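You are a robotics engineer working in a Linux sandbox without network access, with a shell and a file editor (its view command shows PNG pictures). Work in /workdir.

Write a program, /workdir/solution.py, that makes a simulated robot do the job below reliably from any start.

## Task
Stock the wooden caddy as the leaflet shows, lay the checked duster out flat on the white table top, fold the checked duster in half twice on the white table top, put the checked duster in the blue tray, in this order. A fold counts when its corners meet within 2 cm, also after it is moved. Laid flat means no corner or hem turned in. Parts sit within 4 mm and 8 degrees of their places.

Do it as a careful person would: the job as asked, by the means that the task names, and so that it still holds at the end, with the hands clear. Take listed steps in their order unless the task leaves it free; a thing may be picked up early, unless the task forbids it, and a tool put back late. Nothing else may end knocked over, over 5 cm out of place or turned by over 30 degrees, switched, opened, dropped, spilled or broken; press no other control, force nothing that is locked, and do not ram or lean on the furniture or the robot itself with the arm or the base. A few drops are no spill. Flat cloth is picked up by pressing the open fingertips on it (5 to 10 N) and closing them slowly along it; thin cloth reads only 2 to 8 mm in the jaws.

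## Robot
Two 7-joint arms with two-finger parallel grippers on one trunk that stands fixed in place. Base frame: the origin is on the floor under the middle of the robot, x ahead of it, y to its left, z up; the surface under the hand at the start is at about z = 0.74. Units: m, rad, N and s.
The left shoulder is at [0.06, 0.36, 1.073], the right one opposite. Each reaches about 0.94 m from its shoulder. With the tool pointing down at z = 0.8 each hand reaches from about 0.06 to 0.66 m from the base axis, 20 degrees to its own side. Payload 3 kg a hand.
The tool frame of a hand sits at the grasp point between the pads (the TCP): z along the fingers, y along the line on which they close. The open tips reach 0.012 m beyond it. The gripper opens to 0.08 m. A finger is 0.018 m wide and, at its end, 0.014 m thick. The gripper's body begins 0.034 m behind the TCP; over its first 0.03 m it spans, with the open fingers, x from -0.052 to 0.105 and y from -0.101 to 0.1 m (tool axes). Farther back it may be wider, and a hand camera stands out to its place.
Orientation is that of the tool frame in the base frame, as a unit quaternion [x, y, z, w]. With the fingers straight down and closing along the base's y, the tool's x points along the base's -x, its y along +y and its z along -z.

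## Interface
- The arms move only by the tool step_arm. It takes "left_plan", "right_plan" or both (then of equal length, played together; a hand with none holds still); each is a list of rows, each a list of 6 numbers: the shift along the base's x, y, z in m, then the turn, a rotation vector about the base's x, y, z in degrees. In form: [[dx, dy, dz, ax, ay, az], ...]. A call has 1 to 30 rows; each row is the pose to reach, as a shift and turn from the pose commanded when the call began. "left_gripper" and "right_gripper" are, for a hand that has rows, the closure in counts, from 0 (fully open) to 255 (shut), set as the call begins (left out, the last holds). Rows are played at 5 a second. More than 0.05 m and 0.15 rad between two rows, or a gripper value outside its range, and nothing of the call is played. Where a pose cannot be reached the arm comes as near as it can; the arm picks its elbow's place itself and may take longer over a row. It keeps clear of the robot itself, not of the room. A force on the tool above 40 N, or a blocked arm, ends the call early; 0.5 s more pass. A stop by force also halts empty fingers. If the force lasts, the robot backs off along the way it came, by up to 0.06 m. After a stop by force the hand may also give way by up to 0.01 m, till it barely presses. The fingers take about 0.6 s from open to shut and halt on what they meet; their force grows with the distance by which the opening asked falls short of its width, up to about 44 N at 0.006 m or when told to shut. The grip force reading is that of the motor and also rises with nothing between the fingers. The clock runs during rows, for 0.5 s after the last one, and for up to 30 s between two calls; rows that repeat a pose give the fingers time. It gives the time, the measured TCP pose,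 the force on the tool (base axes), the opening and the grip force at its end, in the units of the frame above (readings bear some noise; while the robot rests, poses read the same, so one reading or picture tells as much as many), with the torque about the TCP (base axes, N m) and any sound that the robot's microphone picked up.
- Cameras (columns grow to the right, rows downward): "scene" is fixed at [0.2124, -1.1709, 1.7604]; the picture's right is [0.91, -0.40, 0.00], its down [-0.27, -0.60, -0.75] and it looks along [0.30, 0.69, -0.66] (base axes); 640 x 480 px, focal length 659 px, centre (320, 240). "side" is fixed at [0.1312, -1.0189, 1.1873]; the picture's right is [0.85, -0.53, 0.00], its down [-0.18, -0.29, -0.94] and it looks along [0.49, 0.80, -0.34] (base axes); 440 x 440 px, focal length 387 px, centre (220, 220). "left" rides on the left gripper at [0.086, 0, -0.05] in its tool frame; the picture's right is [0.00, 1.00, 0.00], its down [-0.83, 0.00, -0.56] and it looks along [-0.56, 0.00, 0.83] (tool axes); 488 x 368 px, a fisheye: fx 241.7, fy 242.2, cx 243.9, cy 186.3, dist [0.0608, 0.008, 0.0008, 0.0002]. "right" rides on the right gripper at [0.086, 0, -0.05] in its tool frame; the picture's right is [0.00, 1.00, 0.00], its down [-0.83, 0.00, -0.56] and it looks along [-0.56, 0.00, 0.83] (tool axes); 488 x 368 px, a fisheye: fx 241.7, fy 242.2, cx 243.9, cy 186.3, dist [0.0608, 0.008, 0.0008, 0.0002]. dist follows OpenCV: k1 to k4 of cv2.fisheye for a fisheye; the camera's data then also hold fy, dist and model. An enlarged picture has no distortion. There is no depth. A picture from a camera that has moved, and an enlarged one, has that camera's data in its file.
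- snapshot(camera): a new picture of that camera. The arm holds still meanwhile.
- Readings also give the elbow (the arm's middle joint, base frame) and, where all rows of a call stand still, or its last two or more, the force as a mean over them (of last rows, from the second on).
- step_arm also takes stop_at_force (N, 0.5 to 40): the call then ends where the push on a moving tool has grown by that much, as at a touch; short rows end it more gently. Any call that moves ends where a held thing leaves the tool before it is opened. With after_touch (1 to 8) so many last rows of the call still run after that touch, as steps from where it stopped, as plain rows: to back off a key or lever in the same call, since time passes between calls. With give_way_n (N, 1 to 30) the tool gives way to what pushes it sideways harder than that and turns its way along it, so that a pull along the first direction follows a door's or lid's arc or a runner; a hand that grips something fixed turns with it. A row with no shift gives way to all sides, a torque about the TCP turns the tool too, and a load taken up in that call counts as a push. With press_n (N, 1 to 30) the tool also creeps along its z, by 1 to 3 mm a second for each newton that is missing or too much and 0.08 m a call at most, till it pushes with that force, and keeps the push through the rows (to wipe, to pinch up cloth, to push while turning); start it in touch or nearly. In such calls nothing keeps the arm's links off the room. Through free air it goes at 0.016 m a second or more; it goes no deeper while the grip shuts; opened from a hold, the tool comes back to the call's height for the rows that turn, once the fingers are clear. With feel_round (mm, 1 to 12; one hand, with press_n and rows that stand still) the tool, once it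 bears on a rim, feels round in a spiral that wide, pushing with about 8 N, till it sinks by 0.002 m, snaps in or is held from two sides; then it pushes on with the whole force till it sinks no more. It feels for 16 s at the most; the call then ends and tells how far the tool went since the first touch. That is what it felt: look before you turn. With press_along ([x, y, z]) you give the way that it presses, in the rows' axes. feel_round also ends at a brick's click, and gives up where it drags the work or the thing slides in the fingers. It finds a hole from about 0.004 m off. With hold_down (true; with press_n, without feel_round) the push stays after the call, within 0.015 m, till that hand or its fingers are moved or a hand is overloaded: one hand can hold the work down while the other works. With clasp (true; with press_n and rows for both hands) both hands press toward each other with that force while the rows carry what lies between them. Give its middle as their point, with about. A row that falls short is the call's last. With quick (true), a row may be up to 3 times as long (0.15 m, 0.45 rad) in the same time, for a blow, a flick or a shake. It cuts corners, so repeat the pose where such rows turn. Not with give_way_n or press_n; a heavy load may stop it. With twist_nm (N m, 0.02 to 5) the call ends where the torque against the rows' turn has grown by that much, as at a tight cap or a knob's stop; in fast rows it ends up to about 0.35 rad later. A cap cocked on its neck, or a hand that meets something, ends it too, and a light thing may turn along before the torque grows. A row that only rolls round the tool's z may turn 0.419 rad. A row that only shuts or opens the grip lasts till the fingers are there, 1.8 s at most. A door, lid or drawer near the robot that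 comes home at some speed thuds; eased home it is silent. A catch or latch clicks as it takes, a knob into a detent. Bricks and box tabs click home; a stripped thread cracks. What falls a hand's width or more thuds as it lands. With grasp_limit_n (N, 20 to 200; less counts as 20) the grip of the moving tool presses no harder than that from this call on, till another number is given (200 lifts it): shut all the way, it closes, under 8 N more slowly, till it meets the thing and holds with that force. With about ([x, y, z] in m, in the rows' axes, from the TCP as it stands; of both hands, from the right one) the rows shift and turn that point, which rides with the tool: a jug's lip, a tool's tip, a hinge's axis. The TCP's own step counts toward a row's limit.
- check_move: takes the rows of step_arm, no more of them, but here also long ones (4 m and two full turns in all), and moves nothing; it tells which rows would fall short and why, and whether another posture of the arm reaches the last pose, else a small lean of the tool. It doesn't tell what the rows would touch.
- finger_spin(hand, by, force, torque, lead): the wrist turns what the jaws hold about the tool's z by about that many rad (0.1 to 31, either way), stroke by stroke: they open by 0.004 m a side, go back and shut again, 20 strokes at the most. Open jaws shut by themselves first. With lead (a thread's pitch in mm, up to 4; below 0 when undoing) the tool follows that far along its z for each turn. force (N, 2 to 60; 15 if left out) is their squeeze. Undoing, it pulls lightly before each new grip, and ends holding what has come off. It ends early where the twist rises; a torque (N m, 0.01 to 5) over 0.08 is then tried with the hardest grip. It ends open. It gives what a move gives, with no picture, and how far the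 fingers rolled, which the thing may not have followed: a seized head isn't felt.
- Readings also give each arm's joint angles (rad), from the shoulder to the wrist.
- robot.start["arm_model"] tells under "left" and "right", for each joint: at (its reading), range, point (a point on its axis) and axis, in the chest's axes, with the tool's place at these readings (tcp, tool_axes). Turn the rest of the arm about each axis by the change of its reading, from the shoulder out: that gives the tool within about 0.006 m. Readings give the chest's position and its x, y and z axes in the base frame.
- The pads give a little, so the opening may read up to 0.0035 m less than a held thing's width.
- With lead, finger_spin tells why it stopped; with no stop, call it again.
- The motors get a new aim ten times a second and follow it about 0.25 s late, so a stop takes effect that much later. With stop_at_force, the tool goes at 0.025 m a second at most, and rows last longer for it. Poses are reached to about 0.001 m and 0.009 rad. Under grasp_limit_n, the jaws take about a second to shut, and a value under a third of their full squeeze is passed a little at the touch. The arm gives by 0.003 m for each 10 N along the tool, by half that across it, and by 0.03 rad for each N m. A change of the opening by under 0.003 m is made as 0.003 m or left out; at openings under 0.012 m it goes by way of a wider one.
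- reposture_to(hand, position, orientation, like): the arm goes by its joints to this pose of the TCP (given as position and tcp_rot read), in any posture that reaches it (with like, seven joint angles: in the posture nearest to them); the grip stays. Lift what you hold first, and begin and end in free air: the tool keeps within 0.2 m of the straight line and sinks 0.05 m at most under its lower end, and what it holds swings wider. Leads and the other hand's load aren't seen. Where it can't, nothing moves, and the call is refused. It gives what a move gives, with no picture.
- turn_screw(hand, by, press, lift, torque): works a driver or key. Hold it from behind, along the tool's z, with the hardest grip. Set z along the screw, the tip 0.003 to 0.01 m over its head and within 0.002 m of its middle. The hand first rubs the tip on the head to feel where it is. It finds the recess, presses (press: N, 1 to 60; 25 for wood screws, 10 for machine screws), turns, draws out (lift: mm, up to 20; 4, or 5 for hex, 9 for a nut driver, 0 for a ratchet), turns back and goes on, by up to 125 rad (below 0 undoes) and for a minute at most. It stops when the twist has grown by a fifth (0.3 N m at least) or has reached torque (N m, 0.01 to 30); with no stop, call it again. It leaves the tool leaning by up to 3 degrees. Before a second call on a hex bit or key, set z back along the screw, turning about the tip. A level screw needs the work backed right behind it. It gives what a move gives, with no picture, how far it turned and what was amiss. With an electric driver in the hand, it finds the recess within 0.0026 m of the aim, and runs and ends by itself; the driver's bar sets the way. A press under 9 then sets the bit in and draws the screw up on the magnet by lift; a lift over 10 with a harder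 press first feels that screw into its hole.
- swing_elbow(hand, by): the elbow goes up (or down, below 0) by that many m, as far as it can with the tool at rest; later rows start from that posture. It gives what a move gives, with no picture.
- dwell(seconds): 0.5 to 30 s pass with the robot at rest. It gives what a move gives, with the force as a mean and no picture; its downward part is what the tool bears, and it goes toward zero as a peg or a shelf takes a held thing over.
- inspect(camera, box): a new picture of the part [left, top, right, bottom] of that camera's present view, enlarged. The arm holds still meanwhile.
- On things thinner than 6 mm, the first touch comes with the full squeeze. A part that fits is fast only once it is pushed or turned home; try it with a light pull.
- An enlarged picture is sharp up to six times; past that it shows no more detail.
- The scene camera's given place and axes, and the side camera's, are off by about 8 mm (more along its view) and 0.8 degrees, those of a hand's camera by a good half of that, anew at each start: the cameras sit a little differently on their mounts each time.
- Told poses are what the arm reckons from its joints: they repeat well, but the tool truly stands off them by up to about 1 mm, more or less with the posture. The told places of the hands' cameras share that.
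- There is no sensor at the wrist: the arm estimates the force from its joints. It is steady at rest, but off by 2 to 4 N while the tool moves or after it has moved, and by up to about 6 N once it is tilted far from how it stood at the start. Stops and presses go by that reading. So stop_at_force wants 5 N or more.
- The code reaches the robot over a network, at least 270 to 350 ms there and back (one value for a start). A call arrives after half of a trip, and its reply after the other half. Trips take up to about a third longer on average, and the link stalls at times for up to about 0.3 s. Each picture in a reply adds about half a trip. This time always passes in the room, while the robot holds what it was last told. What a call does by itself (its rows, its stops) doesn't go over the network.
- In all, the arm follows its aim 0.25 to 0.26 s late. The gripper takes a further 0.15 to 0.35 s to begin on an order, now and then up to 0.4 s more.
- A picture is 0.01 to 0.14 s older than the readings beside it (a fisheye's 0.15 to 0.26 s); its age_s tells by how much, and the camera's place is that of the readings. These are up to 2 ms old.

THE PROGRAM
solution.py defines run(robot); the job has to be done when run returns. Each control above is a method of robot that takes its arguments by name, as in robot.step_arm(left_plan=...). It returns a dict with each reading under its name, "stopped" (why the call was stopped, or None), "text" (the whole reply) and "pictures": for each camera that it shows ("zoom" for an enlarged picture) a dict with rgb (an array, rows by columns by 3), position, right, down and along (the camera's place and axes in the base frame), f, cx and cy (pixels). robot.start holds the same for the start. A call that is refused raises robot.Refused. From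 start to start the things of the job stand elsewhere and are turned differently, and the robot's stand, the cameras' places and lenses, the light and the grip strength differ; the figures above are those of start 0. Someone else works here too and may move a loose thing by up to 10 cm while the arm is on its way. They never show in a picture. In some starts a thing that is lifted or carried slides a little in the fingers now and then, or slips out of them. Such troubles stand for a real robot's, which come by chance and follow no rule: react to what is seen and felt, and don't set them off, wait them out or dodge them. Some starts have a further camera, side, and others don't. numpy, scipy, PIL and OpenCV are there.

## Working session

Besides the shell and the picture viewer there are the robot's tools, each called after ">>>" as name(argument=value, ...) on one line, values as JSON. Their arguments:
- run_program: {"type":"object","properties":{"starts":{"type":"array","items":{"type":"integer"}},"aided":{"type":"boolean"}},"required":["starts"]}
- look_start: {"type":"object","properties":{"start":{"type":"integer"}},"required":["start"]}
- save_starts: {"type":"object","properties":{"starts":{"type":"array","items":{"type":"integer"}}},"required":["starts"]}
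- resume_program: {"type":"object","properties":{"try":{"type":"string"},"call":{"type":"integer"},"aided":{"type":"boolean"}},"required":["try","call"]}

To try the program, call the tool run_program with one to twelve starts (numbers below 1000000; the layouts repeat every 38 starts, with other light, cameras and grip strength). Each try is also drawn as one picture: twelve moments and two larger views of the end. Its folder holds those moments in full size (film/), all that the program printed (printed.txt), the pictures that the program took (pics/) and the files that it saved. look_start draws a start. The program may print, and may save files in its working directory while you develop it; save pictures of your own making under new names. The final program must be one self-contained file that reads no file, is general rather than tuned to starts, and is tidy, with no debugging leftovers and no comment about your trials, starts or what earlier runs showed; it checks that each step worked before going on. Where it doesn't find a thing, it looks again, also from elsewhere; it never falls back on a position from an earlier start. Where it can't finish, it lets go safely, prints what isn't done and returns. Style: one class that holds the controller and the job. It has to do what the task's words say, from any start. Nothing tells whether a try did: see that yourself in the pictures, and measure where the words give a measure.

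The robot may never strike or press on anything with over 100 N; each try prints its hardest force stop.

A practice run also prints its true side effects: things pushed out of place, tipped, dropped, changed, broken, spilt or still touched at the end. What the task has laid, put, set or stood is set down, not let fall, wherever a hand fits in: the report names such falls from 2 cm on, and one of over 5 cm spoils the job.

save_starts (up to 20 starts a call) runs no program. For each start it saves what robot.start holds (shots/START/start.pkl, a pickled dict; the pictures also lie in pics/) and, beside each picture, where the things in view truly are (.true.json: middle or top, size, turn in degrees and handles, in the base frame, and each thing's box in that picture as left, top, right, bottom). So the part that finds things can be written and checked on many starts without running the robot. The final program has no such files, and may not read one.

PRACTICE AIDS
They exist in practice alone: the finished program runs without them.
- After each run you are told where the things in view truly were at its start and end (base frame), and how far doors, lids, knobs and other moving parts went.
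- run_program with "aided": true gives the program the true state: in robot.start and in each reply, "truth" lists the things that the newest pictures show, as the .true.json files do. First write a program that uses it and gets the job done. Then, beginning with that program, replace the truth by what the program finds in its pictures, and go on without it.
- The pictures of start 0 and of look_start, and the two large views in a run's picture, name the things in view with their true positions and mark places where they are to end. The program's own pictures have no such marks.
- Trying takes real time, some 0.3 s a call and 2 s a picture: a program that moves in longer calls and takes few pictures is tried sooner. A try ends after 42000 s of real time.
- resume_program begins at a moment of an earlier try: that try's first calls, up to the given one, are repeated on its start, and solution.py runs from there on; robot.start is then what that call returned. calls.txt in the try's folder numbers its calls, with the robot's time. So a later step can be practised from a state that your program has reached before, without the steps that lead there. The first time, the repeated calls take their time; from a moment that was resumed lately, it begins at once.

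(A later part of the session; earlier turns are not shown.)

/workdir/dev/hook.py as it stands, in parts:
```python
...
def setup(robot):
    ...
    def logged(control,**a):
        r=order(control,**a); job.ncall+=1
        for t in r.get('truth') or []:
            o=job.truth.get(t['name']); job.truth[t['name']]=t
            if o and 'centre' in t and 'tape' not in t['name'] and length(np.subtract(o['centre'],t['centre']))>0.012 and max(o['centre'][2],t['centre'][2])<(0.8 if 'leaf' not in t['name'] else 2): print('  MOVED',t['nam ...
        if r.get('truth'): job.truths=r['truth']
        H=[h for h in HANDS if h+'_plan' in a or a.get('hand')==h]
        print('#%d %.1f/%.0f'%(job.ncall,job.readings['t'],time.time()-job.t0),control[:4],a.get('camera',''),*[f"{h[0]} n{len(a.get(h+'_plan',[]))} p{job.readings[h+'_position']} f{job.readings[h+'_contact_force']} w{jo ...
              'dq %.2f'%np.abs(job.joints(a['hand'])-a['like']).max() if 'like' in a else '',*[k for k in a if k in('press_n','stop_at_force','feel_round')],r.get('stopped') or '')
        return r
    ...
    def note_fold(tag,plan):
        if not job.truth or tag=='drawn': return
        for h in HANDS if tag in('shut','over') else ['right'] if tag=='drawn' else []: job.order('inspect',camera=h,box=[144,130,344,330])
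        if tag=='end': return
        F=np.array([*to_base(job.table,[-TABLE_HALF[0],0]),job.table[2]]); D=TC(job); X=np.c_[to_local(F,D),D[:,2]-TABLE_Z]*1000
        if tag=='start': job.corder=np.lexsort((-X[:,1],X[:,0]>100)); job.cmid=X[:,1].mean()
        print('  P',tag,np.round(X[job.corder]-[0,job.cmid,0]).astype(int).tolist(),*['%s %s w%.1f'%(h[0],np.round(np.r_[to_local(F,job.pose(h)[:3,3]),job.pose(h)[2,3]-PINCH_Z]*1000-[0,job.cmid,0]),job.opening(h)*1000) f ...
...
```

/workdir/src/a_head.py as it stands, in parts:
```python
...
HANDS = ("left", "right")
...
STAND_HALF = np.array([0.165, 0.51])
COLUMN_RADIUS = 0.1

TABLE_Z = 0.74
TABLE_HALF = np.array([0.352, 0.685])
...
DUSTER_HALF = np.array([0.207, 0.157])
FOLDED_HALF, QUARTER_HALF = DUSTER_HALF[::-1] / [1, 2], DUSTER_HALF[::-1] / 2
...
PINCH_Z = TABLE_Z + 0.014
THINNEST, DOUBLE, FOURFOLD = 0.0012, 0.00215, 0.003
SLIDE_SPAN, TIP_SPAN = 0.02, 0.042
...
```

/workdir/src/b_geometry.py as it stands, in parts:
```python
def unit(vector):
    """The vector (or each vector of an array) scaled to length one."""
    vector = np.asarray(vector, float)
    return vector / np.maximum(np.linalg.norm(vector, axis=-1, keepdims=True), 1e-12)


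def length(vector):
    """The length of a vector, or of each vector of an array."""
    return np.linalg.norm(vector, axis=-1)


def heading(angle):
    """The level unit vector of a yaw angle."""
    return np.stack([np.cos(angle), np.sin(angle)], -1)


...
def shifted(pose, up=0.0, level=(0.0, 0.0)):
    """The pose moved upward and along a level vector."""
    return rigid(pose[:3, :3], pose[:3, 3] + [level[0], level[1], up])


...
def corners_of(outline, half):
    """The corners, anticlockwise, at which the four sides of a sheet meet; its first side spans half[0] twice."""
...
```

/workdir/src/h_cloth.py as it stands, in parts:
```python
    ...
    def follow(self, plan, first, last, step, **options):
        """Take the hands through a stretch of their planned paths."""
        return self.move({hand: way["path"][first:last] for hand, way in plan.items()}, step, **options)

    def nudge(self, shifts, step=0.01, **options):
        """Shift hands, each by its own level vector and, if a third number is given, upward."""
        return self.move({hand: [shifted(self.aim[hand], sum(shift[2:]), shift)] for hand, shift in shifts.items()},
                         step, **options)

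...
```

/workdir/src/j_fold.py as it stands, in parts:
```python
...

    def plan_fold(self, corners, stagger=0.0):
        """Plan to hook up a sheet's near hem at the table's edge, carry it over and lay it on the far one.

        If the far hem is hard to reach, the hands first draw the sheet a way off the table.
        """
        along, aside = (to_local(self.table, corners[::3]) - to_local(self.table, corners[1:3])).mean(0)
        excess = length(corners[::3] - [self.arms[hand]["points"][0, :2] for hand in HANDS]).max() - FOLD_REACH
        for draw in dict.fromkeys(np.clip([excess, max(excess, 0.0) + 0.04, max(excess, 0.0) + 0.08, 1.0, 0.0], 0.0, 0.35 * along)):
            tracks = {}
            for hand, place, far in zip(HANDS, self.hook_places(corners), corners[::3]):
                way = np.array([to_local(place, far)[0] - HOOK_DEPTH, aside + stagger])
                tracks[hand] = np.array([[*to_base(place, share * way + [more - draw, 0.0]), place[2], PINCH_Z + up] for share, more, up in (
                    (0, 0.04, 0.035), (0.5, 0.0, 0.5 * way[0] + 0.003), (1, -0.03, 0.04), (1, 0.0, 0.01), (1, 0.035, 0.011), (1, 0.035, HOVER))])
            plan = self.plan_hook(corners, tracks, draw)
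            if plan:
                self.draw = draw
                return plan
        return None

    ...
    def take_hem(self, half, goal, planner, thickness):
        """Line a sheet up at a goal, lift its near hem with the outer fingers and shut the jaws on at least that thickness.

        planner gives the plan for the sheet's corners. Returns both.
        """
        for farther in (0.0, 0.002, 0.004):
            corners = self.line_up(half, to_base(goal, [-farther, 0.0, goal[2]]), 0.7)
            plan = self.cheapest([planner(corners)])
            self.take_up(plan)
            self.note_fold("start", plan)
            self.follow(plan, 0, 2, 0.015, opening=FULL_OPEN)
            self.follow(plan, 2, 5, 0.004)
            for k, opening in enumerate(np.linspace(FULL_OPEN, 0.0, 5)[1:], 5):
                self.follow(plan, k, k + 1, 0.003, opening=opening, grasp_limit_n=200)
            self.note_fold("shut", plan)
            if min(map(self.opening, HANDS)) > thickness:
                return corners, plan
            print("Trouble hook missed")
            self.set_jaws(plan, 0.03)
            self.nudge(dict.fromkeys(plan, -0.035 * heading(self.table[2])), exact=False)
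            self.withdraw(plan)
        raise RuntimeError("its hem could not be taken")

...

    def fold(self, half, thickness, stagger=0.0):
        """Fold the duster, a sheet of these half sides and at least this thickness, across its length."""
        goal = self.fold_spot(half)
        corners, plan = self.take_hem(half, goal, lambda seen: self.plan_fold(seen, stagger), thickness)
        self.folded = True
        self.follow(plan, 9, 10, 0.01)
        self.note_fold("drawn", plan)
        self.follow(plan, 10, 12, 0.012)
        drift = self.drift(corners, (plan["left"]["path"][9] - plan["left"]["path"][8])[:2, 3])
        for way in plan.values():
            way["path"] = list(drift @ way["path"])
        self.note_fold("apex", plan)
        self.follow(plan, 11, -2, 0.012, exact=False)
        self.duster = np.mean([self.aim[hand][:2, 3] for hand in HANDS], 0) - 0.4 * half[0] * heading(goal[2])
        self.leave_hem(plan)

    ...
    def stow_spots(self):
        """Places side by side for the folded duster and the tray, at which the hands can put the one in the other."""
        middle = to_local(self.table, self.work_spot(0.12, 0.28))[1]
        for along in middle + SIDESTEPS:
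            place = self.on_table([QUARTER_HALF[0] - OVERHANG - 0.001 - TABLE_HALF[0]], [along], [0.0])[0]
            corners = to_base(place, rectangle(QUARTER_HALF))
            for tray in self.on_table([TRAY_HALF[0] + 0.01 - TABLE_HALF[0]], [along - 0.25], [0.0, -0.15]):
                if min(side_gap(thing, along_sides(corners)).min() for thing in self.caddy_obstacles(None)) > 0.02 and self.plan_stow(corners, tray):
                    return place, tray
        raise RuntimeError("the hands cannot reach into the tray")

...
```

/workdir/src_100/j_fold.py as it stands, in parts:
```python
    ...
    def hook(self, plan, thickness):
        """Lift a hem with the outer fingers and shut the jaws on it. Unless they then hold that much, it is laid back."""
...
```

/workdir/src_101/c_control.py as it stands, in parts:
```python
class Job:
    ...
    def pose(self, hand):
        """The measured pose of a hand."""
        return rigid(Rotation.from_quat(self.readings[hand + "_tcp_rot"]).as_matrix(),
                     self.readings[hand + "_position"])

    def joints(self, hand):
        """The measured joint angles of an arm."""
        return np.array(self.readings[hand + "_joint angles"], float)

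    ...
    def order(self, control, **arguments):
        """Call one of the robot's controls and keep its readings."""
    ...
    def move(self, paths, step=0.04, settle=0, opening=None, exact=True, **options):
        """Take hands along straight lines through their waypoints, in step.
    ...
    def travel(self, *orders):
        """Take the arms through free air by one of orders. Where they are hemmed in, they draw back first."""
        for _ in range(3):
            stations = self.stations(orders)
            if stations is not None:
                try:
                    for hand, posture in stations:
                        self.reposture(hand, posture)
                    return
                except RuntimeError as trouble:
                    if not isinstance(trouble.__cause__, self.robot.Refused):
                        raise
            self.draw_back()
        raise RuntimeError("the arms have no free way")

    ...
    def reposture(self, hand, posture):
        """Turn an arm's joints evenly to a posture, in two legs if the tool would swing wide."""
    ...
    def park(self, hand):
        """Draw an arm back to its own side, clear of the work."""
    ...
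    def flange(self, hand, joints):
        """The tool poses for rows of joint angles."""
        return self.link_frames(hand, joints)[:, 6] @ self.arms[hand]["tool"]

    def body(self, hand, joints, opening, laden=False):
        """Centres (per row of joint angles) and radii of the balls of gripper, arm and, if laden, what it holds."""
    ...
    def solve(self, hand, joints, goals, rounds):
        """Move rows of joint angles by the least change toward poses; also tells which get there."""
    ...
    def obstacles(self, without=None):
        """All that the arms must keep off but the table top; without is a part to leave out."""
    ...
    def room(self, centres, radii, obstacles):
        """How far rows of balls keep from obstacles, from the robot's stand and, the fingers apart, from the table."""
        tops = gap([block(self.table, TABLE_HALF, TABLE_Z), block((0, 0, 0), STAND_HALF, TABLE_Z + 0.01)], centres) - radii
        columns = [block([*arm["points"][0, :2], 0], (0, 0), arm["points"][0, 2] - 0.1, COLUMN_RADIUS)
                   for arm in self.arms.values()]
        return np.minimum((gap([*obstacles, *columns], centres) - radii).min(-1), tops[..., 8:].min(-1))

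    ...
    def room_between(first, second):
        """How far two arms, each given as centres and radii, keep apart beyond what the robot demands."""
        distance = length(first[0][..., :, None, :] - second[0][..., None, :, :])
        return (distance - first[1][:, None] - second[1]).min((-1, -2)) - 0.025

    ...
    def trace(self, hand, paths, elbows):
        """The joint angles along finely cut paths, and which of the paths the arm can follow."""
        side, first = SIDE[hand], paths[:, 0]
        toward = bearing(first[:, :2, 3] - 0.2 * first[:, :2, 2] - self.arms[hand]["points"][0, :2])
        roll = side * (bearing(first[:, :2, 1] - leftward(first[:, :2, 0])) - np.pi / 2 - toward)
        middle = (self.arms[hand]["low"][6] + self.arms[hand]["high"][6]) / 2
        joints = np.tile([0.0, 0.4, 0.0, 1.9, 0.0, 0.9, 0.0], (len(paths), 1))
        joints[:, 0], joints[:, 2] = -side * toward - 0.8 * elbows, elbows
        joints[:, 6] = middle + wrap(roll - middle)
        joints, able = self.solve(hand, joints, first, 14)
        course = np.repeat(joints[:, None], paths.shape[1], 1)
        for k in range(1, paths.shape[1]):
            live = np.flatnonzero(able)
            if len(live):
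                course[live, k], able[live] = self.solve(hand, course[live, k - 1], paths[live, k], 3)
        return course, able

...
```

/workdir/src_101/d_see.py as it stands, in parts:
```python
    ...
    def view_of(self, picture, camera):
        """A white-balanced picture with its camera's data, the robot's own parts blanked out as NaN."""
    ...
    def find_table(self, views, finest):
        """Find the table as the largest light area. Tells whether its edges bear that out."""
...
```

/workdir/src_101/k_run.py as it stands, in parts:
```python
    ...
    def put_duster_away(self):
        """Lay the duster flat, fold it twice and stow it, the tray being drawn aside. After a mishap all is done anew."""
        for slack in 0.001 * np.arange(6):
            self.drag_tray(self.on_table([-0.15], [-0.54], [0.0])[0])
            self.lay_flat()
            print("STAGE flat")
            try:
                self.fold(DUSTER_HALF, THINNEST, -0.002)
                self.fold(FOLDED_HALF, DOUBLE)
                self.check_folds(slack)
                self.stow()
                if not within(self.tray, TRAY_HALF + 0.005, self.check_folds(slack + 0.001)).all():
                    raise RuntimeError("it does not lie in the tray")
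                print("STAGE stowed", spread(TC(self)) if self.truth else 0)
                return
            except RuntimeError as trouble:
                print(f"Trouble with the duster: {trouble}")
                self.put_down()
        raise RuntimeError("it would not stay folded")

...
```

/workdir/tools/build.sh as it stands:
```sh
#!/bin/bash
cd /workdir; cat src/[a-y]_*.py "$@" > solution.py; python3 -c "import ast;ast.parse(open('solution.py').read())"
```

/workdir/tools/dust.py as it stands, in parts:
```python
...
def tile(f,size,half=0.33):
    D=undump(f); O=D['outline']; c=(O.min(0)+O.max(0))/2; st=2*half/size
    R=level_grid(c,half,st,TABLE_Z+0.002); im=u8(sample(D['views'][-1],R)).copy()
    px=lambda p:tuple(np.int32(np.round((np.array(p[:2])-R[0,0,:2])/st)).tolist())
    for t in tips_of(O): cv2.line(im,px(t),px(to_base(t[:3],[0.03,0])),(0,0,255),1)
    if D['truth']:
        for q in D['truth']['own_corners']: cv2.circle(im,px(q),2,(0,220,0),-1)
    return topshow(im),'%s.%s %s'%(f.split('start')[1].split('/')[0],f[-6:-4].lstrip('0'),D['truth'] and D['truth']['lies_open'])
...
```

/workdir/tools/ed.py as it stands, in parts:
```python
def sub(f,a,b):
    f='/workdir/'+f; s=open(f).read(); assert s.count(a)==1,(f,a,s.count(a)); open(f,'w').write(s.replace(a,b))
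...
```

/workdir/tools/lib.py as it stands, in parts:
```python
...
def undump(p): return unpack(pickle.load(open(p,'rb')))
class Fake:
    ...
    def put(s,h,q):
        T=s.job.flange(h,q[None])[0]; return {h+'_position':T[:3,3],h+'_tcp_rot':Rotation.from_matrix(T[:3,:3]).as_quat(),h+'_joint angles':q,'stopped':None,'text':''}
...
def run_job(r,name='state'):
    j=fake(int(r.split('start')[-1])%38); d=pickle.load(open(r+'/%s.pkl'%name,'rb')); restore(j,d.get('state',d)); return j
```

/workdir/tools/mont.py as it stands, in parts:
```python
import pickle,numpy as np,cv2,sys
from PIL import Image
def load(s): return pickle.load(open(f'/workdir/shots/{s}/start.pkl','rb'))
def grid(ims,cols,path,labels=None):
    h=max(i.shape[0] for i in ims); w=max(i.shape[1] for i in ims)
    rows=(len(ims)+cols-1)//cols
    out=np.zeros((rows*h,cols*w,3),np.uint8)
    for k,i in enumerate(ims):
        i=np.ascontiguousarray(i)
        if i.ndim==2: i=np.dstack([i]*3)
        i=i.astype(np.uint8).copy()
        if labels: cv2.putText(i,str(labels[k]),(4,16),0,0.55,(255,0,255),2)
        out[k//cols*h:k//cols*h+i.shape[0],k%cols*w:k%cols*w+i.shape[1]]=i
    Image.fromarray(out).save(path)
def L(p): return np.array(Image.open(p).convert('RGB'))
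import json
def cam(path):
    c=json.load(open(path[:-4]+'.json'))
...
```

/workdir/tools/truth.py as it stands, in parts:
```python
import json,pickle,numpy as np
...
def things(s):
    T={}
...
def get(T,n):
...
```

```bash
cd /workdir && cat tools/lib.py | head -60; cat > tools/curl.py <<'E'
import sys,glob,pickle,numpy as np,re
for r in sys.argv[1:]:
    out=[]
    acts={}; n=0
    for l in open(r+'/log.txt'):
        if l.startswith('  DUSTER'): n=int(l.split()[1])
        if l.startswith('  act'): acts[n]=l.split()[1][:1]
        if l.startswith('STAGE flat'): acts[n]='F'
    for f in sorted(glob.glob(r+'/dust*.pkl')):
        k=int(f[-6:-4])
        if k not in acts: continue
        d=pickle.load(open(f,'rb'))['truth']
        if d['lies_open']>0.7: out.append('%d%s%s'%(k,np.round((np.array(d['own_corners'])[:,2]-0.74)*1000).astype(int).clip(-1,99).tolist(),acts[k]))
    print(r[5:],' '.join(out).replace(', ',','))
E
python3 tools/curl.py runs/107* runs/101*
```

```text
import sys,glob,types,pickle,time; sys.path.insert(0,'/workdir/tools')
import numpy as np, cv2
import truth as TR
from mont import grid as montage, L
np.set_printoptions(precision=4,suppress=True,linewidth=170)
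exec(''.join(open(f).read() for f in sorted(glob.glob('/workdir/src/[a-y]_*.py'))))
def job(s):
    return Job(types.SimpleNamespace(start=TR.load(s)))
def start_views(j): return [j.view_of(p,c) for c,p in j.robot.start['pictures'].items()]
def u8(im): return np.nan_to_num(im).clip(0,255).astype(np.uint8)
def topshow(im): return np.ascontiguousarray(u8(im).swapaxes(0,1)[::-1,::-1])
def unpack(x):
    if isinstance(x,dict): return {k:(v.astype(np.float32) if k in('image','whole') else unpack(v)) for k,v in x.items()}
    if isinstance(x,(list,tuple)): return [unpack(v) for v in x]
    return x
def undump(p): return unpack(pickle.load(open(p,'rb')))
class Fake:
    """kinematic stand-in for the robot"""
    class Refused(Exception): pass
    def __init__(s,n): s.start=TR.load(n); s.job=None; s.n=0
    def put(s,h,q):
        T=s.job.flange(h,q[None])[0]; return {h+'_position':T[:3,3],h+'_tcp_rot':Rotation.from_matrix(T[:3,:3]).as_quat(),h+'_joint angles':q,'stopped':None,'text':''}
    def reposture_to(s,hand,like,**k): s.n+=1; return s.put(hand,np.array(like))
    def snapshot(s,camera): return {'pictures':{camera:s.start['pictures'][camera]}}
    def step_arm(s,**a):
        r={}
        for h in HANDS:
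            if h+'_plan' in a:
                q=s.job.joints(h)[None]; T=s.job.aim[h]
                for row in a[h+'_plan']:
                    q,ok=s.job.solve(h,q,rigid(Rotation.from_rotvec(row[3:],degrees=True).as_matrix()@T[:3,:3],T[:3,3]+row[:3])[None],3)
                r.update(s.put(h,q[0]))
                if h+'_gripper' in a: r[h+'_gripper_width']=max(0.003,0.08*(1-a[h+'_gripper']/255))
        return r
def fake(n):
    r=Fake(n); r.job=Job(r); return r.job

def recal(j,S,more=()):
    for h in HANDS:
        V,c=S[h]; j.mount[h]=np.eye(4)
        for v in V: j.remount(v)
        j.fit_mount(h,V,j.track_features(V,c))
    for v in [*S['survey'],*more]: j.remount(v)

def truth_job(s):
    j=fake(s); T=TR.things(s); V=start_views(j)
    def pl(n):
        t=TR.get(T,n); return np.array([*t.get('centre',t.get('top'))[:2],np.radians(t['yaw']+90)])
    j.table=pl('white table top'); j.tray=pl('tray'); j.find_leaflet(V)
    for h in HANDS: j.park(h)
    j.caddy=pl('wooden caddy')
    for t in T:
        for sh in (SPOOL,POT,ROLL):
            if sh.name in t['name']: j.loose.append(Part(t['name'].split()[0],sh,at_height(t['centre'],TABLE_Z)))
    j.T=T
    return j
exec(open('/workdir/dev/hook.py').read())
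def pic_view(j,f):
    import json
    p=json.load(open(f[:-4]+'.json')); p['rgb']=L(f); cam=f.split('_')[-1][:-4]
107_start232 7[1,4,4,3]W 8[-1,-1,5,1]s 9[1,4,5,1]F
107_start235 4[1,9,5,4]W 5[-1,1,1,-1]s 6[1,1,1,2]F
107_start240 4[38,3,7,1]W 5[6,1,-1,-1]s 6[5,1,3,1]F
107_start241 7[1,28,13,1]H 8[1,2,27,2]W 10[5,1,1,1]H 11[12,37,3,1]H 12[4,1,27,5]H 13[12,5,3,1]H 14[2,1,28,5]H 15[12,10,4,1]W 16[12,10,6,1]H 17[3,1,25,7]H 18[10,27,4,1]H 19[3,1,28,4]W 20[2,1,28,5]W 22[3,1,1,4]W 27[2,1,2,12]W
107_start242 3[5,1,1,2]W 4[10,-1,-1,1]s 5[10,1,1,1]F 33[25,5,3,31]W 34[22,5,-1,-1]H
107_start243 6[26,8,8,1]W 7[7,1,-1,-1]s 8[6,1,9,1]F
107_start245 4[8,24,1,1]H 5[1,3,56,30]H 6[8,24,1,1]W 7[-1,1,1,-1]s 8[5,1,1,1]F
107_start247 
107_start249 3[1,1,2,9]W 4[4,-1,-1,1]s 5[3,12,1,1]F 27[17,15,1,14]W 28[1,-1,-1,1]s 29[1,18,4,1]W 30[1,-1,-1,1]s 31[1,9,1,1]W 32[1,-1,-1,1]s 33[1,10,2,1]W 34[1,-1,-1,1]s 35[1,11,2,1]W 36[-1,1,1,-1]s 37[10,1,1,3]W 38[1,-1,-1,1]s 39[1,12,3,1]F
107_start250 2[6,3,7,19]W 3[1,-1,-1,1]s 4[1,3,5,1]F
107_start252 3[1,1,1,1]W 4[-1,9,1,-1]s 5[1,8,1,1]F 9[0,8,1,1]s 10[1,8,1,1]F 13[1,8,1,1]s 14[1,8,1,1]F 17[1,8,1,1]s 18[1,8,1,1]F 21[1,8,1,1]s 22[1,8,1,1]F 25[1,8,1,1]s 26[1,8,1,1]F
107_start255 4[3,14,5,4]W 5[4,14,4,5]W 7[1,2,1,1]W 8[15,-1,-1,8]s 9[4,1,1,9]F
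101_start190 5[8,14,1,1]W 6[-1,1,10,-1]s 7[10,1,11,3]W 8[1,-1,-1,1]s 9[1,14,4,1]W 10[1,-1,-1,1]s 11[1,16,3,1]F
101_start191 5[12,25,11,3]W 7[7,1,1,1]W 8[-1,1,1,-1]t 15[10,8,3,12]H 16[10,8,3,12]W
101_start193 7[10,1,1,3]W 8[-1,1,1,-1]s 9[5,1,1,3]W 10[1,1,-1,-1]s 11[1,1,1,2]W 12[1,-1,-1,1]s 13[1,1,1,1]W 14[1,-1,-1,1]s 15[1,1,1,1]W 16[1,-1,-1,1]s 17[1,1,2,1]W 18[1,-1,-1,1]s 19[1,1,4,1]W 20[1,-1,-1,1]s 21[1,1,2,1]W 22[1,-1,-1,1]s 23[1,1,5,1]W 24[1,-1,-1,1]s 25[1,1,2,1]W 26[1,-1,-1,1]s 27[1,1,1,1]W
101_start195 5[1,1,23,21]W 7[1,1,13,17]W 8[-1,-1,1,2]s 9[3,3,1,2]F
101_start196 7[1,1,1,2]W 8[3,1,-1,-1]s 9[2,1,2,2]W 10[2,-1,-1,1]s 11[2,-1,-1,1]s 12[2,-1,-1,2]s 13[2,1,5,1]F 17[1,1,3,1]W 18[-1,12,1,-1]s 19[6,12,1,1]F 24[6,27,1,1]s 25[6,16,1,1]W 26[-1,13,1,-1]s 27[-1,13,1,-1]s 28[-1,13,1,-1]s 29[-1,13,1,-1]s 30[-1,13,1,-1]s 31[-1,13,1,-1]s 32[-1,13,1,-1]s 33[-1,13,1,-1]s 34[-1,13,1,-1]s 35[-1,13,1,-1]s 36[5,13,1,1]F 39[5,13,1,-1]H 40[11,1,4,20]W 41[1,-1,-1,1]s 42[1,-1,-1,1]s
101_start199 4[1,3,8,1]W 5[-1,1,7,-1]s 6[1,1,6,1]F 14[1,1,5,1]s 15[1,1,5,1]F 29[-1,-1,1,5]s 30[1,15,1,4]W 31[1,-1,-1,4]s 32[1,16,1,4]W
101_start201 4[9,4,1,1]W 5[1,-1,-1,1]s 6[1,1,1,1]W 7[-1,1,4,-1]s 8[1,1,4,19]W 9[-1,1,4,-1]s 10[1,1,4,26]W 11[-1,1,5,-1]s 12[1,1,5,8]F
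101_start208 4[4,11,1,3]H 5[25,19,1,3]W 10[19,1,1,3]W 11[1,4,-1,-1]s 12[1,3,1,2]F 14[1,4,1,1]F 16[1,4,1,1]F 18[1,4,1,1]F 20[1,4,1,1]s 21[1,3,1,2]F 23[1,4,1,1]F
101_start210 5[49,10,14,3]W 6[1,1,-1,-1]s 7[1,1,10,2]W 8[-1,1,12,-1]s 9[-1,1,12,-1]s 10[-1,1,12,-1]s 11[1,1,12,5]W 12[-1,-1,16,1]s 13[1,2,15,1]W 14[1,-1,-1,1]s 15[1,5,9,1]W 18[32,1,1,12]s 19[32,1,1,12]W 20[33,1,-1,-1]s 21[32,1,1,11]W 22[-1,1,1,-1]s 23[20,1,1,14]W 24[-1,-1,1,12]s 25[11,1,1,13]W 26[19,1,1,11]W 27[-1,1,1,-1]s 28[5,1,1,9]W 29[-1,-1,1,10]s 30[12,2,1,10]W
101_start213 3[1,1,7,1]W 4[4,-1,-1,1]s 5[4,-1,-1,1]s 6[3,-1,-1,1]s 11[3,1,1,1]W 12[3,1,1,1]W
101_start215 4[1,7,13,3]W 5[-1,1,1,-1]s 6[5,1,1,1]F 9[-1,1,1,1]H 10[6,1,1,1]W 11[-1,1,1,-1]s 12[1,1,1,1]W 13[-1,1,1,-1]s 14[10,1,1,1]W 15[-1,1,1,-1]s 16[4,1,1,1]W 17[-1,1,1,-1]s 18[-1,1,1,-1]s 19[-1,1,1,-1]s 20[9,1,1,1]W 21[-1,1,1,-1]s 22[5,1,1,1]W 23[-1,1,1,-1]s 24[4,1,1,1]W 25[-1,1,1,-1]s 26[3,1,1,1]s 27[4,1,1,1]W 28[-1,1,1,-1]s 29[-1,1,1,-1]s 30[-1,1,1,-1]s 31[2,1,1,1]W 32[-1,1,1,-1]s 33[-1,1,1,-1]s 34[3,1,1,2]W
101_start226 6[20,1,5,1]W 7[7,1,-1,-1]s 8[7,1,2,1]F 16[7,1,1,1]F 24[7,1,1,1]F 32[7,1,1,1]s 33[7,1,2,1]F
```

```bash
cd /workdir && cp -r src src_107 && sed -n 60,100p tools/lib.py; cat tools/why.py; cat tools/ed.py; grep -n -B12 -m1 "no free way" runs/107_start252/log.txt | cut -c1-200; tail -5 runs/107_start252/calls.txt; ls runs/107_start252 | head -50
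```

```text
    p=json.load(open(f[:-4]+'.json')); p['rgb']=L(f); cam=f.split('_')[-1][:-4]
    if cam in HANDS:
        told=rigid(np.transpose([p[a] for a in ('right','down','along')]),p['position']); s=j.robot.start; q=s['pictures'][cam]
        t0=rigid(np.transpose([q[a] for a in ('right','down','along')]),q['position']); T=told@np.linalg.inv(t0)@rigid(Rotation.from_quat(s[cam+'_tcp_rot']).as_matrix(),s[cam+'_position'])
        j.readings[cam+'_position']=T[:3,3]; j.readings[cam+'_tcp_rot']=Rotation.from_matrix(T[:3,:3]).as_quat()
        j.readings[cam+'_joint angles']=j.trace(cam,T[None,None],np.zeros(1))[0][0,0]; j.readings[OTHER[cam]+'_joint angles']=j.rest[OTHER[cam]]
    return j.view_of(p,cam)
def run_job(r,name='state'):
    j=fake(int(r.split('start')[-1])%38); d=pickle.load(open(r+'/%s.pkl'%name,'rb')); restore(j,d.get('state',d)); return j
def why(j):
    plan=j.plan
    def logged(choices,opening=FULL_OPEN,margin=0.01,obstacles=None,swings=(0.0,-0.7,0.7)):
        r=plan(choices,opening,margin,obstacles,swings); obs=j.obstacles() if obstacles is None else obstacles
        fine=subdivide({h:np.array([p for _,p in o]) for h,o in choices.items()},0.06,0.35); out=[]
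        for h,o in choices.items():
            idx,el=np.tile(np.arange(len(o)),len(swings)),np.repeat(swings,len(o)); course,able=j.trace(h,fine[h][idx],el)
            if not able.any():
                far=max(k for k in range(0,fine[h].shape[1]) if k==0 or j.trace(h,fine[h][idx][:,:k],el)[1].any()); out+=[h,'reach stops at %d/%d'%(far,fine[h].shape[1]),fine[h][0,far,:3,3].round(2)]; continue
            c,rad=j.body(h,course[able].reshape(-1,7),opening); c=c.reshape(able.sum(),course.shape[1],-1,3); room=j.room(c,rad,obs); b=room.min(1).argmax(); k=room[b].argmin()
            each=np.array([gap([ob],c[b,k])-rad for ob in obs])
            out+=[h,'able %d ok %d best %.3f at %d/%d obs %s %.3f'%(able.sum(),(room.min(1)>=margin).sum(),room[b,k],k,room.shape[1],np.unravel_index(each.argmin(),each.shape),each.min())]
        print('   why',bool(r),*out); return r
    j.plan=logged
def sub(f,a,b):
    f='/workdir/'+f; s=open(f).read(); assert s.count(a)==1,(f,a,s.count(a)); open(f,'w').write(s.replace(a,b))
def between(f,a,b,new):
    f='/workdir/'+f; s=open(f).read(); i=s.index(a); j=s.index(b,i) if b else len(s); open(f,'w').write(s[:i]+new+s[j:])
414-#318 658.0/995 insp right  
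415-  DUSTER 8 [[0.287, -0.206], [0.348, 0.101], [0.749, 0.026], [0.692, -0.277]] adj [313. 408. 308. 411.] 0.75 1.0
416-  edge -0.000214631939080286 0.0002585759067344484 1.0
417-  excess [4.3539 1.3578 8.6024 3.0123]
418-  overhangs [10.9228 10.405 ]
419-#319 663.6/999 repo  l n0 p[0.3595, 0.0835, 0.8103] f[0.2, -0.2, 0.0] w0.08 dq 0.01 
420-#320 665.8/1000 step  l n4 p[0.3662, 0.1635, 0.8601] f[-0.6, -0.8, 0.1] w0.08 r n4 p[0.4886, -0.1618, 1.1625] f[0.1, 0.6, -1.8] w0.08  
421-#321 667.7/1001 repo  l n0 p[0.3597, 0.083, 0.8099] f[-0.3, 1.2, 0.3] w0.08 dq 0.01 
422-#322 670.0/1002 step  l n4 p[0.3657, 0.1637, 0.8599] f[0.2, -0.4, -0.5] w0.08 r n4 p[0.4584, -0.2357, 1.182] f[-0.4, 0.6, -0.6] w0.08  
423-#323 671.8/1004 repo  l n0 p[0.3591, 0.0836, 0.8103] f[0.7, -2.1, 0.8] w0.08 dq 0.03 
424-#324 674.1/1005 repo  r n0 p[0.5095, -0.2959, 0.9671] f[-0.5, -1.2, 0.4] w0.08 dq 0.01 
425-#325 676.2/1006 step  l n4 p[0.3657, 0.1637, 0.8596] f[0.3, 0.1, -0.8] w0.08 r n4 p[0.4636, -0.3612, 0.9864] f[0.0, 0.0, 1.0] w0.08  
426:Trouble with the duster: the arms have no free way
578 1216.1 s step_arm
579 1217.6 s step_arm
580 1219.3 s step_arm
581 1221.6 s reposture_to
582 1222.1 s snapshot
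calls.txt
dust01.pkl
dust02.pkl
dust03.pkl
dust04.pkl
dust05.pkl
dust06.pkl
dust07.pkl
dust08.pkl
dust09.pkl
dust10.pkl
dust11.pkl
dust12.pkl
dust13.pkl
dust14.pkl
dust15.pkl
dust16.pkl
dust17.pkl
dust18.pkl
dust19.pkl
dust20.pkl
dust21.pkl
dust22.pkl
dust23.pkl
dust24.pkl
dust25.pkl
dust26.pkl
dust27.pkl
dust28.pkl
film
film.png
log.txt
pics
printed.txt
solution.py
state.pkl
stocked.pkl
stray1.pkl
```

```bash
cd /workdir && sed -n 316,332p runs/107_start252/calls.txt; grep -rh "was refused" runs/*/log.txt | sed 's/.*was refused//' | cut -c1-250 | sort | uniq -c | sort -rn | head; cd tools; cat > t.py <<'E'
from lib import *
j=run_job('../runs/107_start252','dust08'); d=undump('../runs/107_start252/dust08.pkl')
for h in HANDS: j.robot.job=j; j.readings.update(j.robot.put(h,j.rest[h])); j.aim[h]=j.pose(h)
c=corners_of(d['outline'],DUSTER_HALF); c=np.roll(c,2*((c[0]-c[1])@heading(j.table[2])<0),0)
p=j.plan_fold(c,-0.002)
for h in HANDS: print(h,p[h]['index'],p[h]['cost'],p[h]['posture'],p[h]['path'][0][:3,3],'lim',np.minimum(p[h]['posture']-j.arms[h]['low'],j.arms[h]['high']-p[h]['posture']))
B={h:j.body(h,p[h]['posture'][None],0.08) for h in HANDS}
print(j.room_between(B['left'],B['right']),[j.room(*B[h],j.obstacles()) for h in HANDS])
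for h in HANDS:
    c,r=B[h]; c=c[0]; D=length(c[:27,None]-c[None,27:32])-r[:27,None]-r[27:32]; print(h,D.min(),np.unravel_index(D.argmin(),D.shape), (length(c-j.arms[h]['points'][0])-r)[[*range(27),*range(36,44)]].min(), j.arms[h]['points'][0], c[-4:])
E
python3 t.py
```

```text
316 658.0 s reposture_to
317 658.4 s snapshot
318 659.1 s inspect
319 663.6 s reposture_to
320 665.8 s step_arm
321 667.7 s reposture_to
322 670.0 s step_arm
323 671.8 s reposture_to
324 674.1 s reposture_to
325 676.2 s step_arm
326 679.6 s reposture_to
327 682.9 s reposture_to
328 683.3 s snapshot
329 684.0 s inspect
330 688.9 s reposture_to
331 690.3 s reposture_to
332 693.0 s reposture_to
      3 : it found no way there; nothing moved
      1 : {refusal}") from refusal
left 3 0.048977754440157374 [ 1.2994  0.2579 -0.6328  2.7452 -0.7355 -0.0437 -0.3177] [0.3596 0.0834 0.81  ] lim [1.523  1.4299 2.1895 0.2517 2.0869 0.4922 2.3546]
right 10 0.14813498372262834 [-0.7753  0.141   1.1603  2.8919 -1.6641  0.2605  0.6198] [ 0.3088 -0.1889  0.81  ] lim [2.047  1.5469 1.662  0.105  1.1583 0.7964 1.4171]
[0.104] [array([0.0988]), array([0.032])]
left 0.3470377663812295 (np.int64(17), np.int64(0)) 0.20048764427823468 [0.0599 0.3601 1.073 ] [[0.3008 0.0944 1.0444]
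 [0.3093 0.0928 1.0105]
 [0.319  0.091  0.9717]
 [0.3275 0.0894 0.9378]]
right 0.30866734929942474 (np.int64(23), np.int64(0)) 0.12060663286541468 [ 0.0599 -0.3599  1.073 ] [[ 0.25   -0.1779  1.0445]
 [ 0.2585 -0.1795  1.0106]
 [ 0.2682 -0.1813  0.9718]
 [ 0.2767 -0.1829  0.9379]]
```

```bash
cd /workdir && cat > dev/r1.py <<'E'
def run(robot):
    job=setup(robot)
    views=[job.view_of(p,c) for c,p in robot.start['pictures'].items()]; job.find_table(views,0.02)
    for h in HANDS: job.park(h)
    Q={'left':np.array([1.2994,0.2579,-0.6328,2.7452,-0.7355,-0.0437,-0.3177]),'right':np.array([-0.7753,0.141,1.1603,2.8919,-1.6641,0.2605,0.6198])}
    def go(h,q,tag):
        try: job.reposture(h,q); print('OK',tag,q,job.joints(h)); return True
        except RuntimeError as e: print('NO',tag,q,e)
    h='right'; go(h,Q[h],'alone'); job.park(h)
    T=job.flange(h,Q[h][None])[0]; out=unit(T[:2,3]-job.arms[h]['points'][0,:2])
    for el in (0.5,1.0,1.4,-0.5,0.0):
        c,able=job.trace(h,T[None,None],np.array([el]))
        if able[0]: go(h,c[0,0],'el %.1f'%el); go(h,job.rest[h],'rest')
    go('left',Q['left'],'left')
    for d in (0.0,0.02,0.04,0.06,0.1):
        q=job.solve(h,Q[h][None],shifted(T,0.3*d,d*out)[None],8)[0][0]
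        if go(h,q,'out %.2f'%d):
            try: job.move({h:[T,shifted(T,-0.06)]},0.015); print(job.joints(h),job.readings['text'])
            except RuntimeError as e: print(e,job.readings['text'])
            break
E
tools/build.sh dev/hook.py dev/r1.py
```

```text
(no output)
```

>>> run_program(starts=[3], aided=true)

```text
start 3: the program ran to its end; ended at 42 s after 18 calls; force stops 0; side effects: none; picture: runs/108_start3/film.png
truly, at the start (base frame, m): wooden caddy middle [0.77, 0.295, 0.78], turned -77.0 degrees; white sleeving spool middle [0.597, 0.316, 0.762], turned 39.0 degrees; red sleeving spool middle [0.595, 0.246, 0.762], turned -169.0 degrees; yellow sleeving spool middle [0.52, 0.25, 0.762], turned -145.0 degrees; green sleeving spool middle [0.514, 0.089, 0.762], turned 141.0 degrees; blue terminal pot middle [0.473, 0.459, 0.764], turned -149.0 degrees; red terminal pot middle [0.566, 0.536, 0.764], turned -137.0 degrees; yellow terminal pot middle [0.776, 0.52, 0.764], turned -85.0 degrees; amber tape roll middle [0.511, 0.367, 0.749], turned 25.0 degrees; amber tape roll middle [0.706, 0.097, 0.749], turned -170.0 degrees; amber tape roll middle [0.599, 0.428, 0.749], turned -87.0 degrees; checked duster middle [0.78, -0.117, 0.768], its own corners [[0.665, -0.076, 0.752], [0.767, -0.114, 0.741], [0.893, -0.146, 0.741], [0.738, -0.144, 0.782]], 15% lying open; white table top top [0.8, -0.071, 0.74], turned -86.0 degrees; tray top [0.686, -0.467, 0.744], turned -56.0 degrees; blue tray middle [0.686, -0.467, 0.757], turned -56.0 degrees
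truly, at the end (base frame, m): wooden caddy middle [0.77, 0.295, 0.78], turned -77.0 degrees; white sleeving spool middle [0.597, 0.316, 0.762], turned 39.0 degrees; red sleeving spool middle [0.595, 0.246, 0.762], turned -169.0 degrees; yellow sleeving spool middle [0.52, 0.25, 0.762], turned -145.0 degrees; green sleeving spool middle [0.514, 0.089, 0.762], turned 141.0 degrees; blue terminal pot middle [0.473, 0.459, 0.764], turned -149.0 degrees; red terminal pot middle [0.566, 0.536, 0.764], turned -137.0 degrees; yellow terminal pot middle [0.776, 0.52, 0.764], turned -85.0 degrees; amber tape roll middle [0.511, 0.367, 0.749], turned 25.0 degrees; amber tape roll middle [0.706, 0.097, 0.749], turned -170.0 degrees; amber tape roll middle [0.599, 0.428, 0.749], turned -87.0 degrees; checked duster middle [0.78, -0.117, 0.768], its own corners [[0.665, -0.076, 0.752], [0.767, -0.114, 0.741], [0.893, -0.146, 0.741], [0.738, -0.144, 0.782]], 15% lying open; white table top top [0.8, -0.071, 0.74], turned -86.0 degrees; tray top [0.686, -0.467, 0.744], turned -56.0 degrees
```

```bash
cd /workdir && grep -v "^#" runs/108*/log.txt | cut -c1-260 | head -30
```

```text
NO alone [-0.7753  0.141   1.1603  2.8919 -1.6641  0.2605  0.6198] reposture_to was refused: it found no way there; nothing moved
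NO el 0.5 [-0.7775  0.1417  1.1624  2.8919 -1.6642  0.2612  0.6197] reposture_to was refused: it found no way there; nothing moved
OK rest [-0.6002 -0.6652 -0.0003  2.7729 -0.0002  1.034   0.0001] [-0.585 -0.667 -0.016  2.773 -0.012  1.033  0.009]
OK el 1.4 [-2.1341 -0.0701  2.548   2.8829 -1.6334  0.1019  0.6557] [-2.079 -0.072  2.492  2.883 -1.627  0.096  0.651]
OK rest [-0.6002 -0.6652 -0.0003  2.7729 -0.0002  1.034   0.0001] [-0.586 -0.663 -0.012  2.772 -0.005  1.035  0.002]
OK el -0.5 [ 1.0447  0.072  -0.6305  2.8827 -1.6328  0.0989  0.6561] [ 1.002  0.068 -0.585  2.885 -1.621  0.105  0.649]
OK rest [-0.6002 -0.6652 -0.0003  2.7729 -0.0002  1.034   0.0001] [-0.586 -0.663 -0.014  2.77  -0.009  1.037  0.01 ]
OK el 0.0 [ 0.5247  0.0578 -0.1165  2.8846 -1.6393  0.1325  0.6486] [ 0.407  0.058  0.003  2.883 -1.642  0.143  0.653]
OK rest [-0.6002 -0.6652 -0.0003  2.7729 -0.0002  1.034   0.0001] [-0.583 -0.667 -0.017  2.775 -0.009  1.03   0.007]
OK left [ 1.2994  0.2579 -0.6328  2.7452 -0.7355 -0.0437 -0.3177] [ 1.292  0.257 -0.63   2.742 -0.764 -0.042 -0.295]
NO out 0.00 [-0.7753  0.141   1.1603  2.8919 -1.6641  0.2605  0.6198] reposture_to was refused: it found no way there; nothing moved
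NO out 0.02 [-0.764   0.1508  1.1657  2.8607 -1.5538  0.2719  0.5198] reposture_to was refused: it found no way there; nothing moved
OK out 0.04 [-0.7467  0.1668  1.1664  2.8257 -1.4549  0.2919  0.4304] [-0.695  0.145  1.122  2.827 -1.447  0.276  0.436]
[-0.449  0.471  0.799  2.779 -2.018  0.492  0.885] t: 42.1
left_position: [0.3597, 0.0834, 0.8102]
left_tcp_rot: [0.763, 0.634, 0.08, 0.096]
left_contact_force: [2.5, -0.7, -0.7]
left_wrist_torque: [0.01, 0.25, 0.06]
left_gripper_width: 0.0799
left_grip_force: 0.0
left_joint angles: [1.288, 0.257, -0.627, 2.742, -0.763, -0.042, -0.295]
left_elbow: [0.1472, 0.2338, 1.3621]
right_position: [0.3088, -0.1887, 0.7498]
right_tcp_rot: [-0.632, 0.764, -0.098, 0.081]
right_contact_force: [0.1, -0.3, 2.0]
right_wrist_torque: [0.04, -0.07, 0.18]
right_gripper_width: 0.0799
right_grip_force: 0.0
right_joint angles: [-0.449, 0.471, 0.799, 2.779, -2.018, 0.492, 0.885]
right_elbow: [0.261, -0.391, 1.329]
```

```bash
cd /workdir && python3 - <<'E'
exec(open('tools/ed.py').read())
sub('src/c_control.py','''        """Take the arms through free air by one of orders. Where they are hemmed in, they draw back first."""
        for _ in range(3):
            stations = self.stations(orders)
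''','''        """Take the arms through free air by one of orders. Where there is no way, they draw back and try other elbows."""
        def swung(hand, goal):
            return self.solve(hand, goal[None] + swing * ELBOW_SWING, self.flange(hand, goal[None]), 8)[0][0]

        for swing in (0.0, 0.0, -0.7, 0.7):
            stations = self.stations([(hand, swung(hand, goal)) for hand, goal in order] for order in orders)
''')
sub('src/c_control.py','''        joints = np.tile([0.0, 0.4, 0.0, 1.9, 0.0, 0.9, 0.0], (len(paths), 1))
        joints[:, 0], joints[:, 2] = -side * toward - 0.8 * elbows, elbows
''','''        joints = [0.0, 0.4, 0.0, 1.9, 0.0, 0.9, 0.0] + np.outer(elbows, ELBOW_SWING)
        joints[:, 0] -= side * toward
''')
sub('src/a_head.py','COLUMN_RADIUS = 0.1\n','COLUMN_RADIUS = 0.1\nELBOW_SWING = np.array([-0.8, 0.0, 1.0, 0.0, 0.0, 0.0, 0.0])\n')
sub('src/a_head.py','0.0012, 0.00215, 0.003','0.0012, 0.00215, 0.0036')
sub('src/j_fold.py','''    def plan_fold(self, corners, stagger=0.0):
        """Plan to hook up a sheet's near hem at the table's edge, carry it over and lay it on the far one.
''','''    def plan_fold(self, corners, stagger=(0.0, 0.0)):
        """Plan to hook up a sheet's near hem at the table's edge, carry it over and lay it on the far one, off by stagger.
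''')
sub('src/j_fold.py','HOOK_DEPTH, aside + stagger])','HOOK_DEPTH, aside]) + stagger')
sub('src/j_fold.py','def fold(self, half, thickness, stagger=0.0):','def fold(self, half, thickness, stagger):')
sub('src/k_run.py','THINNEST, -0.002)','THINNEST, (0.0, -0.002))')
sub('src/k_run.py','self.fold(FOLDED_HALF, DOUBLE)','self.fold(FOLDED_HALF, DOUBLE, (-0.005, 0.0))')
sub('src/j_fold.py','OVERHANG - 0.001 - TABLE_HALF[0]','OVERHANG - 0.003 - TABLE_HALF[0]')
sub('src/j_fold.py','''            self.note_fold("shut", plan)
            if min(map(self.opening, HANDS)) > thickness:
                return corners, plan
            print("Trouble hook missed")
''','''            self.nudge(dict.fromkeys(plan, (*0.008 * heading(goal[2]), 0.012)), 0.005, settle=1)
            self.note_fold("shut", plan)
            if min(map(self.opening, HANDS)) > thickness:
                return corners, plan
            print("Trouble hook missed")
            self.follow(plan, 8, 9, 0.005)
''')
sub('dev/hook.py','''        r=order(control,**a); job.ncall+=1
''','''        try: r=order(control,**a); job.ncall+=1
        except RuntimeError as e: print('Trouble REFUSED',e,a.get('hand'),np.round(a.get('like',0),3)); raise
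''')
E
python3 tools/hist.py runs/107*; cd tools; python3 seq.py 6 300 ../runs/107_start241 $(seq 6 29)
```

```text
107_start232  !one !one | 1:19 H1.0on/34 | 2:27 H0.6in/30 | 3:50 H1.5in/16 | 4:42 H1.2in/36 | 5:48 H2.0in !fing | 6:49 H2.7in !bare/25 | 7:83 W2.9ou/24 | 8:84 sl | 9:99F | 10:99 | 11:97 | 12:51 | 13:51 | 14:26 | 15:26 | 16:27 | 17:26 | 18:26 | 19:26 | 20:26 | 21:26 stowed 17 home 18
107_start235  !fing | 1:19 tr | 2:38 H1.1in/19 | 3:60 H3.0in/34 | 4:90 W3.0ou/34 | 5:84 sl | 6:100F | 7:100 | 8:100 | 9:100 | 10:51 | 11:51 !missed | 12:50 | 13:50 | 14:26 | 15:26 | 16:26 | 17:26 | 18:25 stowed 186 home 186
107_start240  !one !one | 1:18 tr | 2:39 H0.9in/44 | 3:55 H1.4in/24 | 4:78 W2.8ou/23 | 5:88 sl | 6:100F | 7:100 | 8:100 | 9:51 | 10:51 | 11:26 | 12:26 | 13:26 | 14:26 | 15:26 stowed 12 home 12
107_start241  | 1:15 tr | 2:37 H1.0in !fing | 3:37 H0.9in/16 | 4:42 H1.3in/36 | 5:43 H1.5in/17 | 6:63 H1.9in/32 | 7:74 H2.1in/16 | 8:80 W2.2ou/21 | 9:62 sl | 10:72 H2.1in/17 | 11:82 H2.2in/16 | 12:84 H2.6in/16 | 13:83 H2.5in/16 | 14:83 H2.1in/16 | 15:83 W2.6ou !fing | 16:80 H2.2in/17 | 17:84 H2.7in/16 | 18:82 H2.8in/16 | 19:85 W2.3ou !fing | 20:82 W2.9ou/27 | 21:63 H1.1in/34 | 22:83 W1.9ou !fing | 23:69 H1.3in/41 | 24:51 H1.8in/22 | 25:47 H1.3in/39 | 26:44 H1.0in/25 | 27:82 W2.9ou/24 | 28:85
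107_start242  !fing !one !one | 1:20 tr | 2:41 H1.0in/27 | 3:71 W3.1ou/35 | 4:80 sl | 5:100F | 6:100 | 7:98 | 8:99 | 9:51 | 10:51 | 11:51 | 12:26 | 13:26 | 14:26 | 15:26 | 16:26 | 17:25 | 18:25 | 19:25 !belong | 20:26 tr | 21:17 H1.9in !fing | 22:18 tr | 23:18 tr | 24:34 H0.7in/33 !reach | 25:44 H2.5in !fing | 26:18 tr | 27:20 tr | 28:40 H1.8in/19 | 29:35 H1.5in/45 !reach | 30:26 H1.4in !bare/44 | 31:38 H1.4in/31 | 32:65 H2.6in/26 | 33:86 W3.6ou/22 | 34:77 H2.2in/25 | 35:89
107_start243  !fing | 1:16 tr | 2:34 H1.2in/38 | 3:47 H2.0on !fing | 4:47 H1.3in/20 | 5:69 H2.8in/24 | 6:92 W2.8ou/25 | 7:87 sl | 8:100F | 9:100 | 10:99 | 11:51 | 12:51 | 13:51 | 14:26 | 15:26 | 16:26 | 17:27 | 18:27 | 19:27 | 20:26 stowed 9 home 9
107_start245  | 1:16 H1.2in/32 | 2:43 H1.0in/30 | 3:54 H2.6in/23 | 4:79 H2.2in/16 | 5:83 H2.2in/17 | 6:84 W2.3ou/27 | 7:78 sl | 8:100F | 9:100 | 10:100 | 11:99 | 12:51 | 13:51 | 14:25 | 15:25 | 16:26 | 17:26 | 18:26 !missed | 19:27 | 20:26 stowed 14 home 14
107_start247  !one !one
107_start249  | 1:18 tr | 2:42 H1.1in/31 | 3:94 W3.1ou/36 | 4:77 sl | 5:100F | 6:100 | 7:99 | 8:51 | 9:51 | 10:51 | 11:26 | 12:26 | 13:26 | 14:26 | 15:26 !missed | 16:27 | 17:27 !missed | 18:26 !missed !taken | 19:26 tr | 20:21 tr | 21:25 tr | 22:24 H0.9in !bare !fing | 23:24 tr !bare | 24:27 H0.8in !bare/30 | 25:37 H1.3in/17 | 26:68 H2.6in/35 | 27:89 W3.1ou/35 | 28:86 sl | 29:99 W3.9ou/35 | 30:83 sl | 31:98 W3.7ou/35 | 32:82 sl | 33:99 W3.4ou/35 | 34:83 sl | 35:100 W3.5ou/35 | 36:82 sl | 37:99 W3.7ou/35 | 38:83 sl | 39:100F | 40:100 | 41:100 | 42:100 | 43:51 | 44:51 | 45:50 | 46:26 | 47:26 | 48:27 | 49:27 | 50:27 !missed | 51:27 | 52:27 | 53:27 stowed 31 home 30
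107_start250  !one | 1:27 H1.1in/29 | 2:76 W3.0ou/34 | 3:82 sl | 4:100F | 5:100 | 6:100 | 7:51 | 8:52 | 9:51 | 10:26 | 11:26 | 12:26 | 13:26 | 14:26 | 15:26 stowed 9 home 7
107_start252  !fing | 1:22 tr | 2:41 H1.3in !bare/35 | 3:76 W3.1ou/35 | 4:77 sl | 5:100F | 6:100 | 7:99 | 8:100 !way | 9:100 sl | 10:100F | 11:100 | 12:99 !way | 13:99 sl | 14:100F | 15:100 | 16:99 !way | 17:99 sl | 18:100F | 19:100 | 20:98 !way | 21:98 sl | 22:100F | 23:100 | 24:99 !way | 25:99 sl | 26:100F | 27:100 | 28:99 !way CRASH
107_start255  | 1:15 tr | 2:38 H1.3in/37 | 3:60 H2.0in/16 | 4:75 W2.3ou !fing | 5:74 W2.3ou/27 | 6:63 sl | 7:88 W4.1ou/36 | 8:84 sl | 9:100F | 10:100 | 11:98 | 12:98 | 13:51 | 14:51 | 15:51 | 16:26 | 17:26 | 18:26 | 19:26 | 20:26 | 21:26 stowed 16 home 16Traceback (most recent call last):
  File "/workdir/tools/seq.py", line 7, in <module>
    d=undump(r+'/dust%02d.pkl'%int(a)); O=d['outline']; c=(O.min(0)+O.max(0))/2; st=2*R/size
  File "<string>", line 16, in undump
FileNotFoundError: [Errno 2] No such file or directory: '/workdir/runs/../runs/107_start241/dust29.pkl'
```

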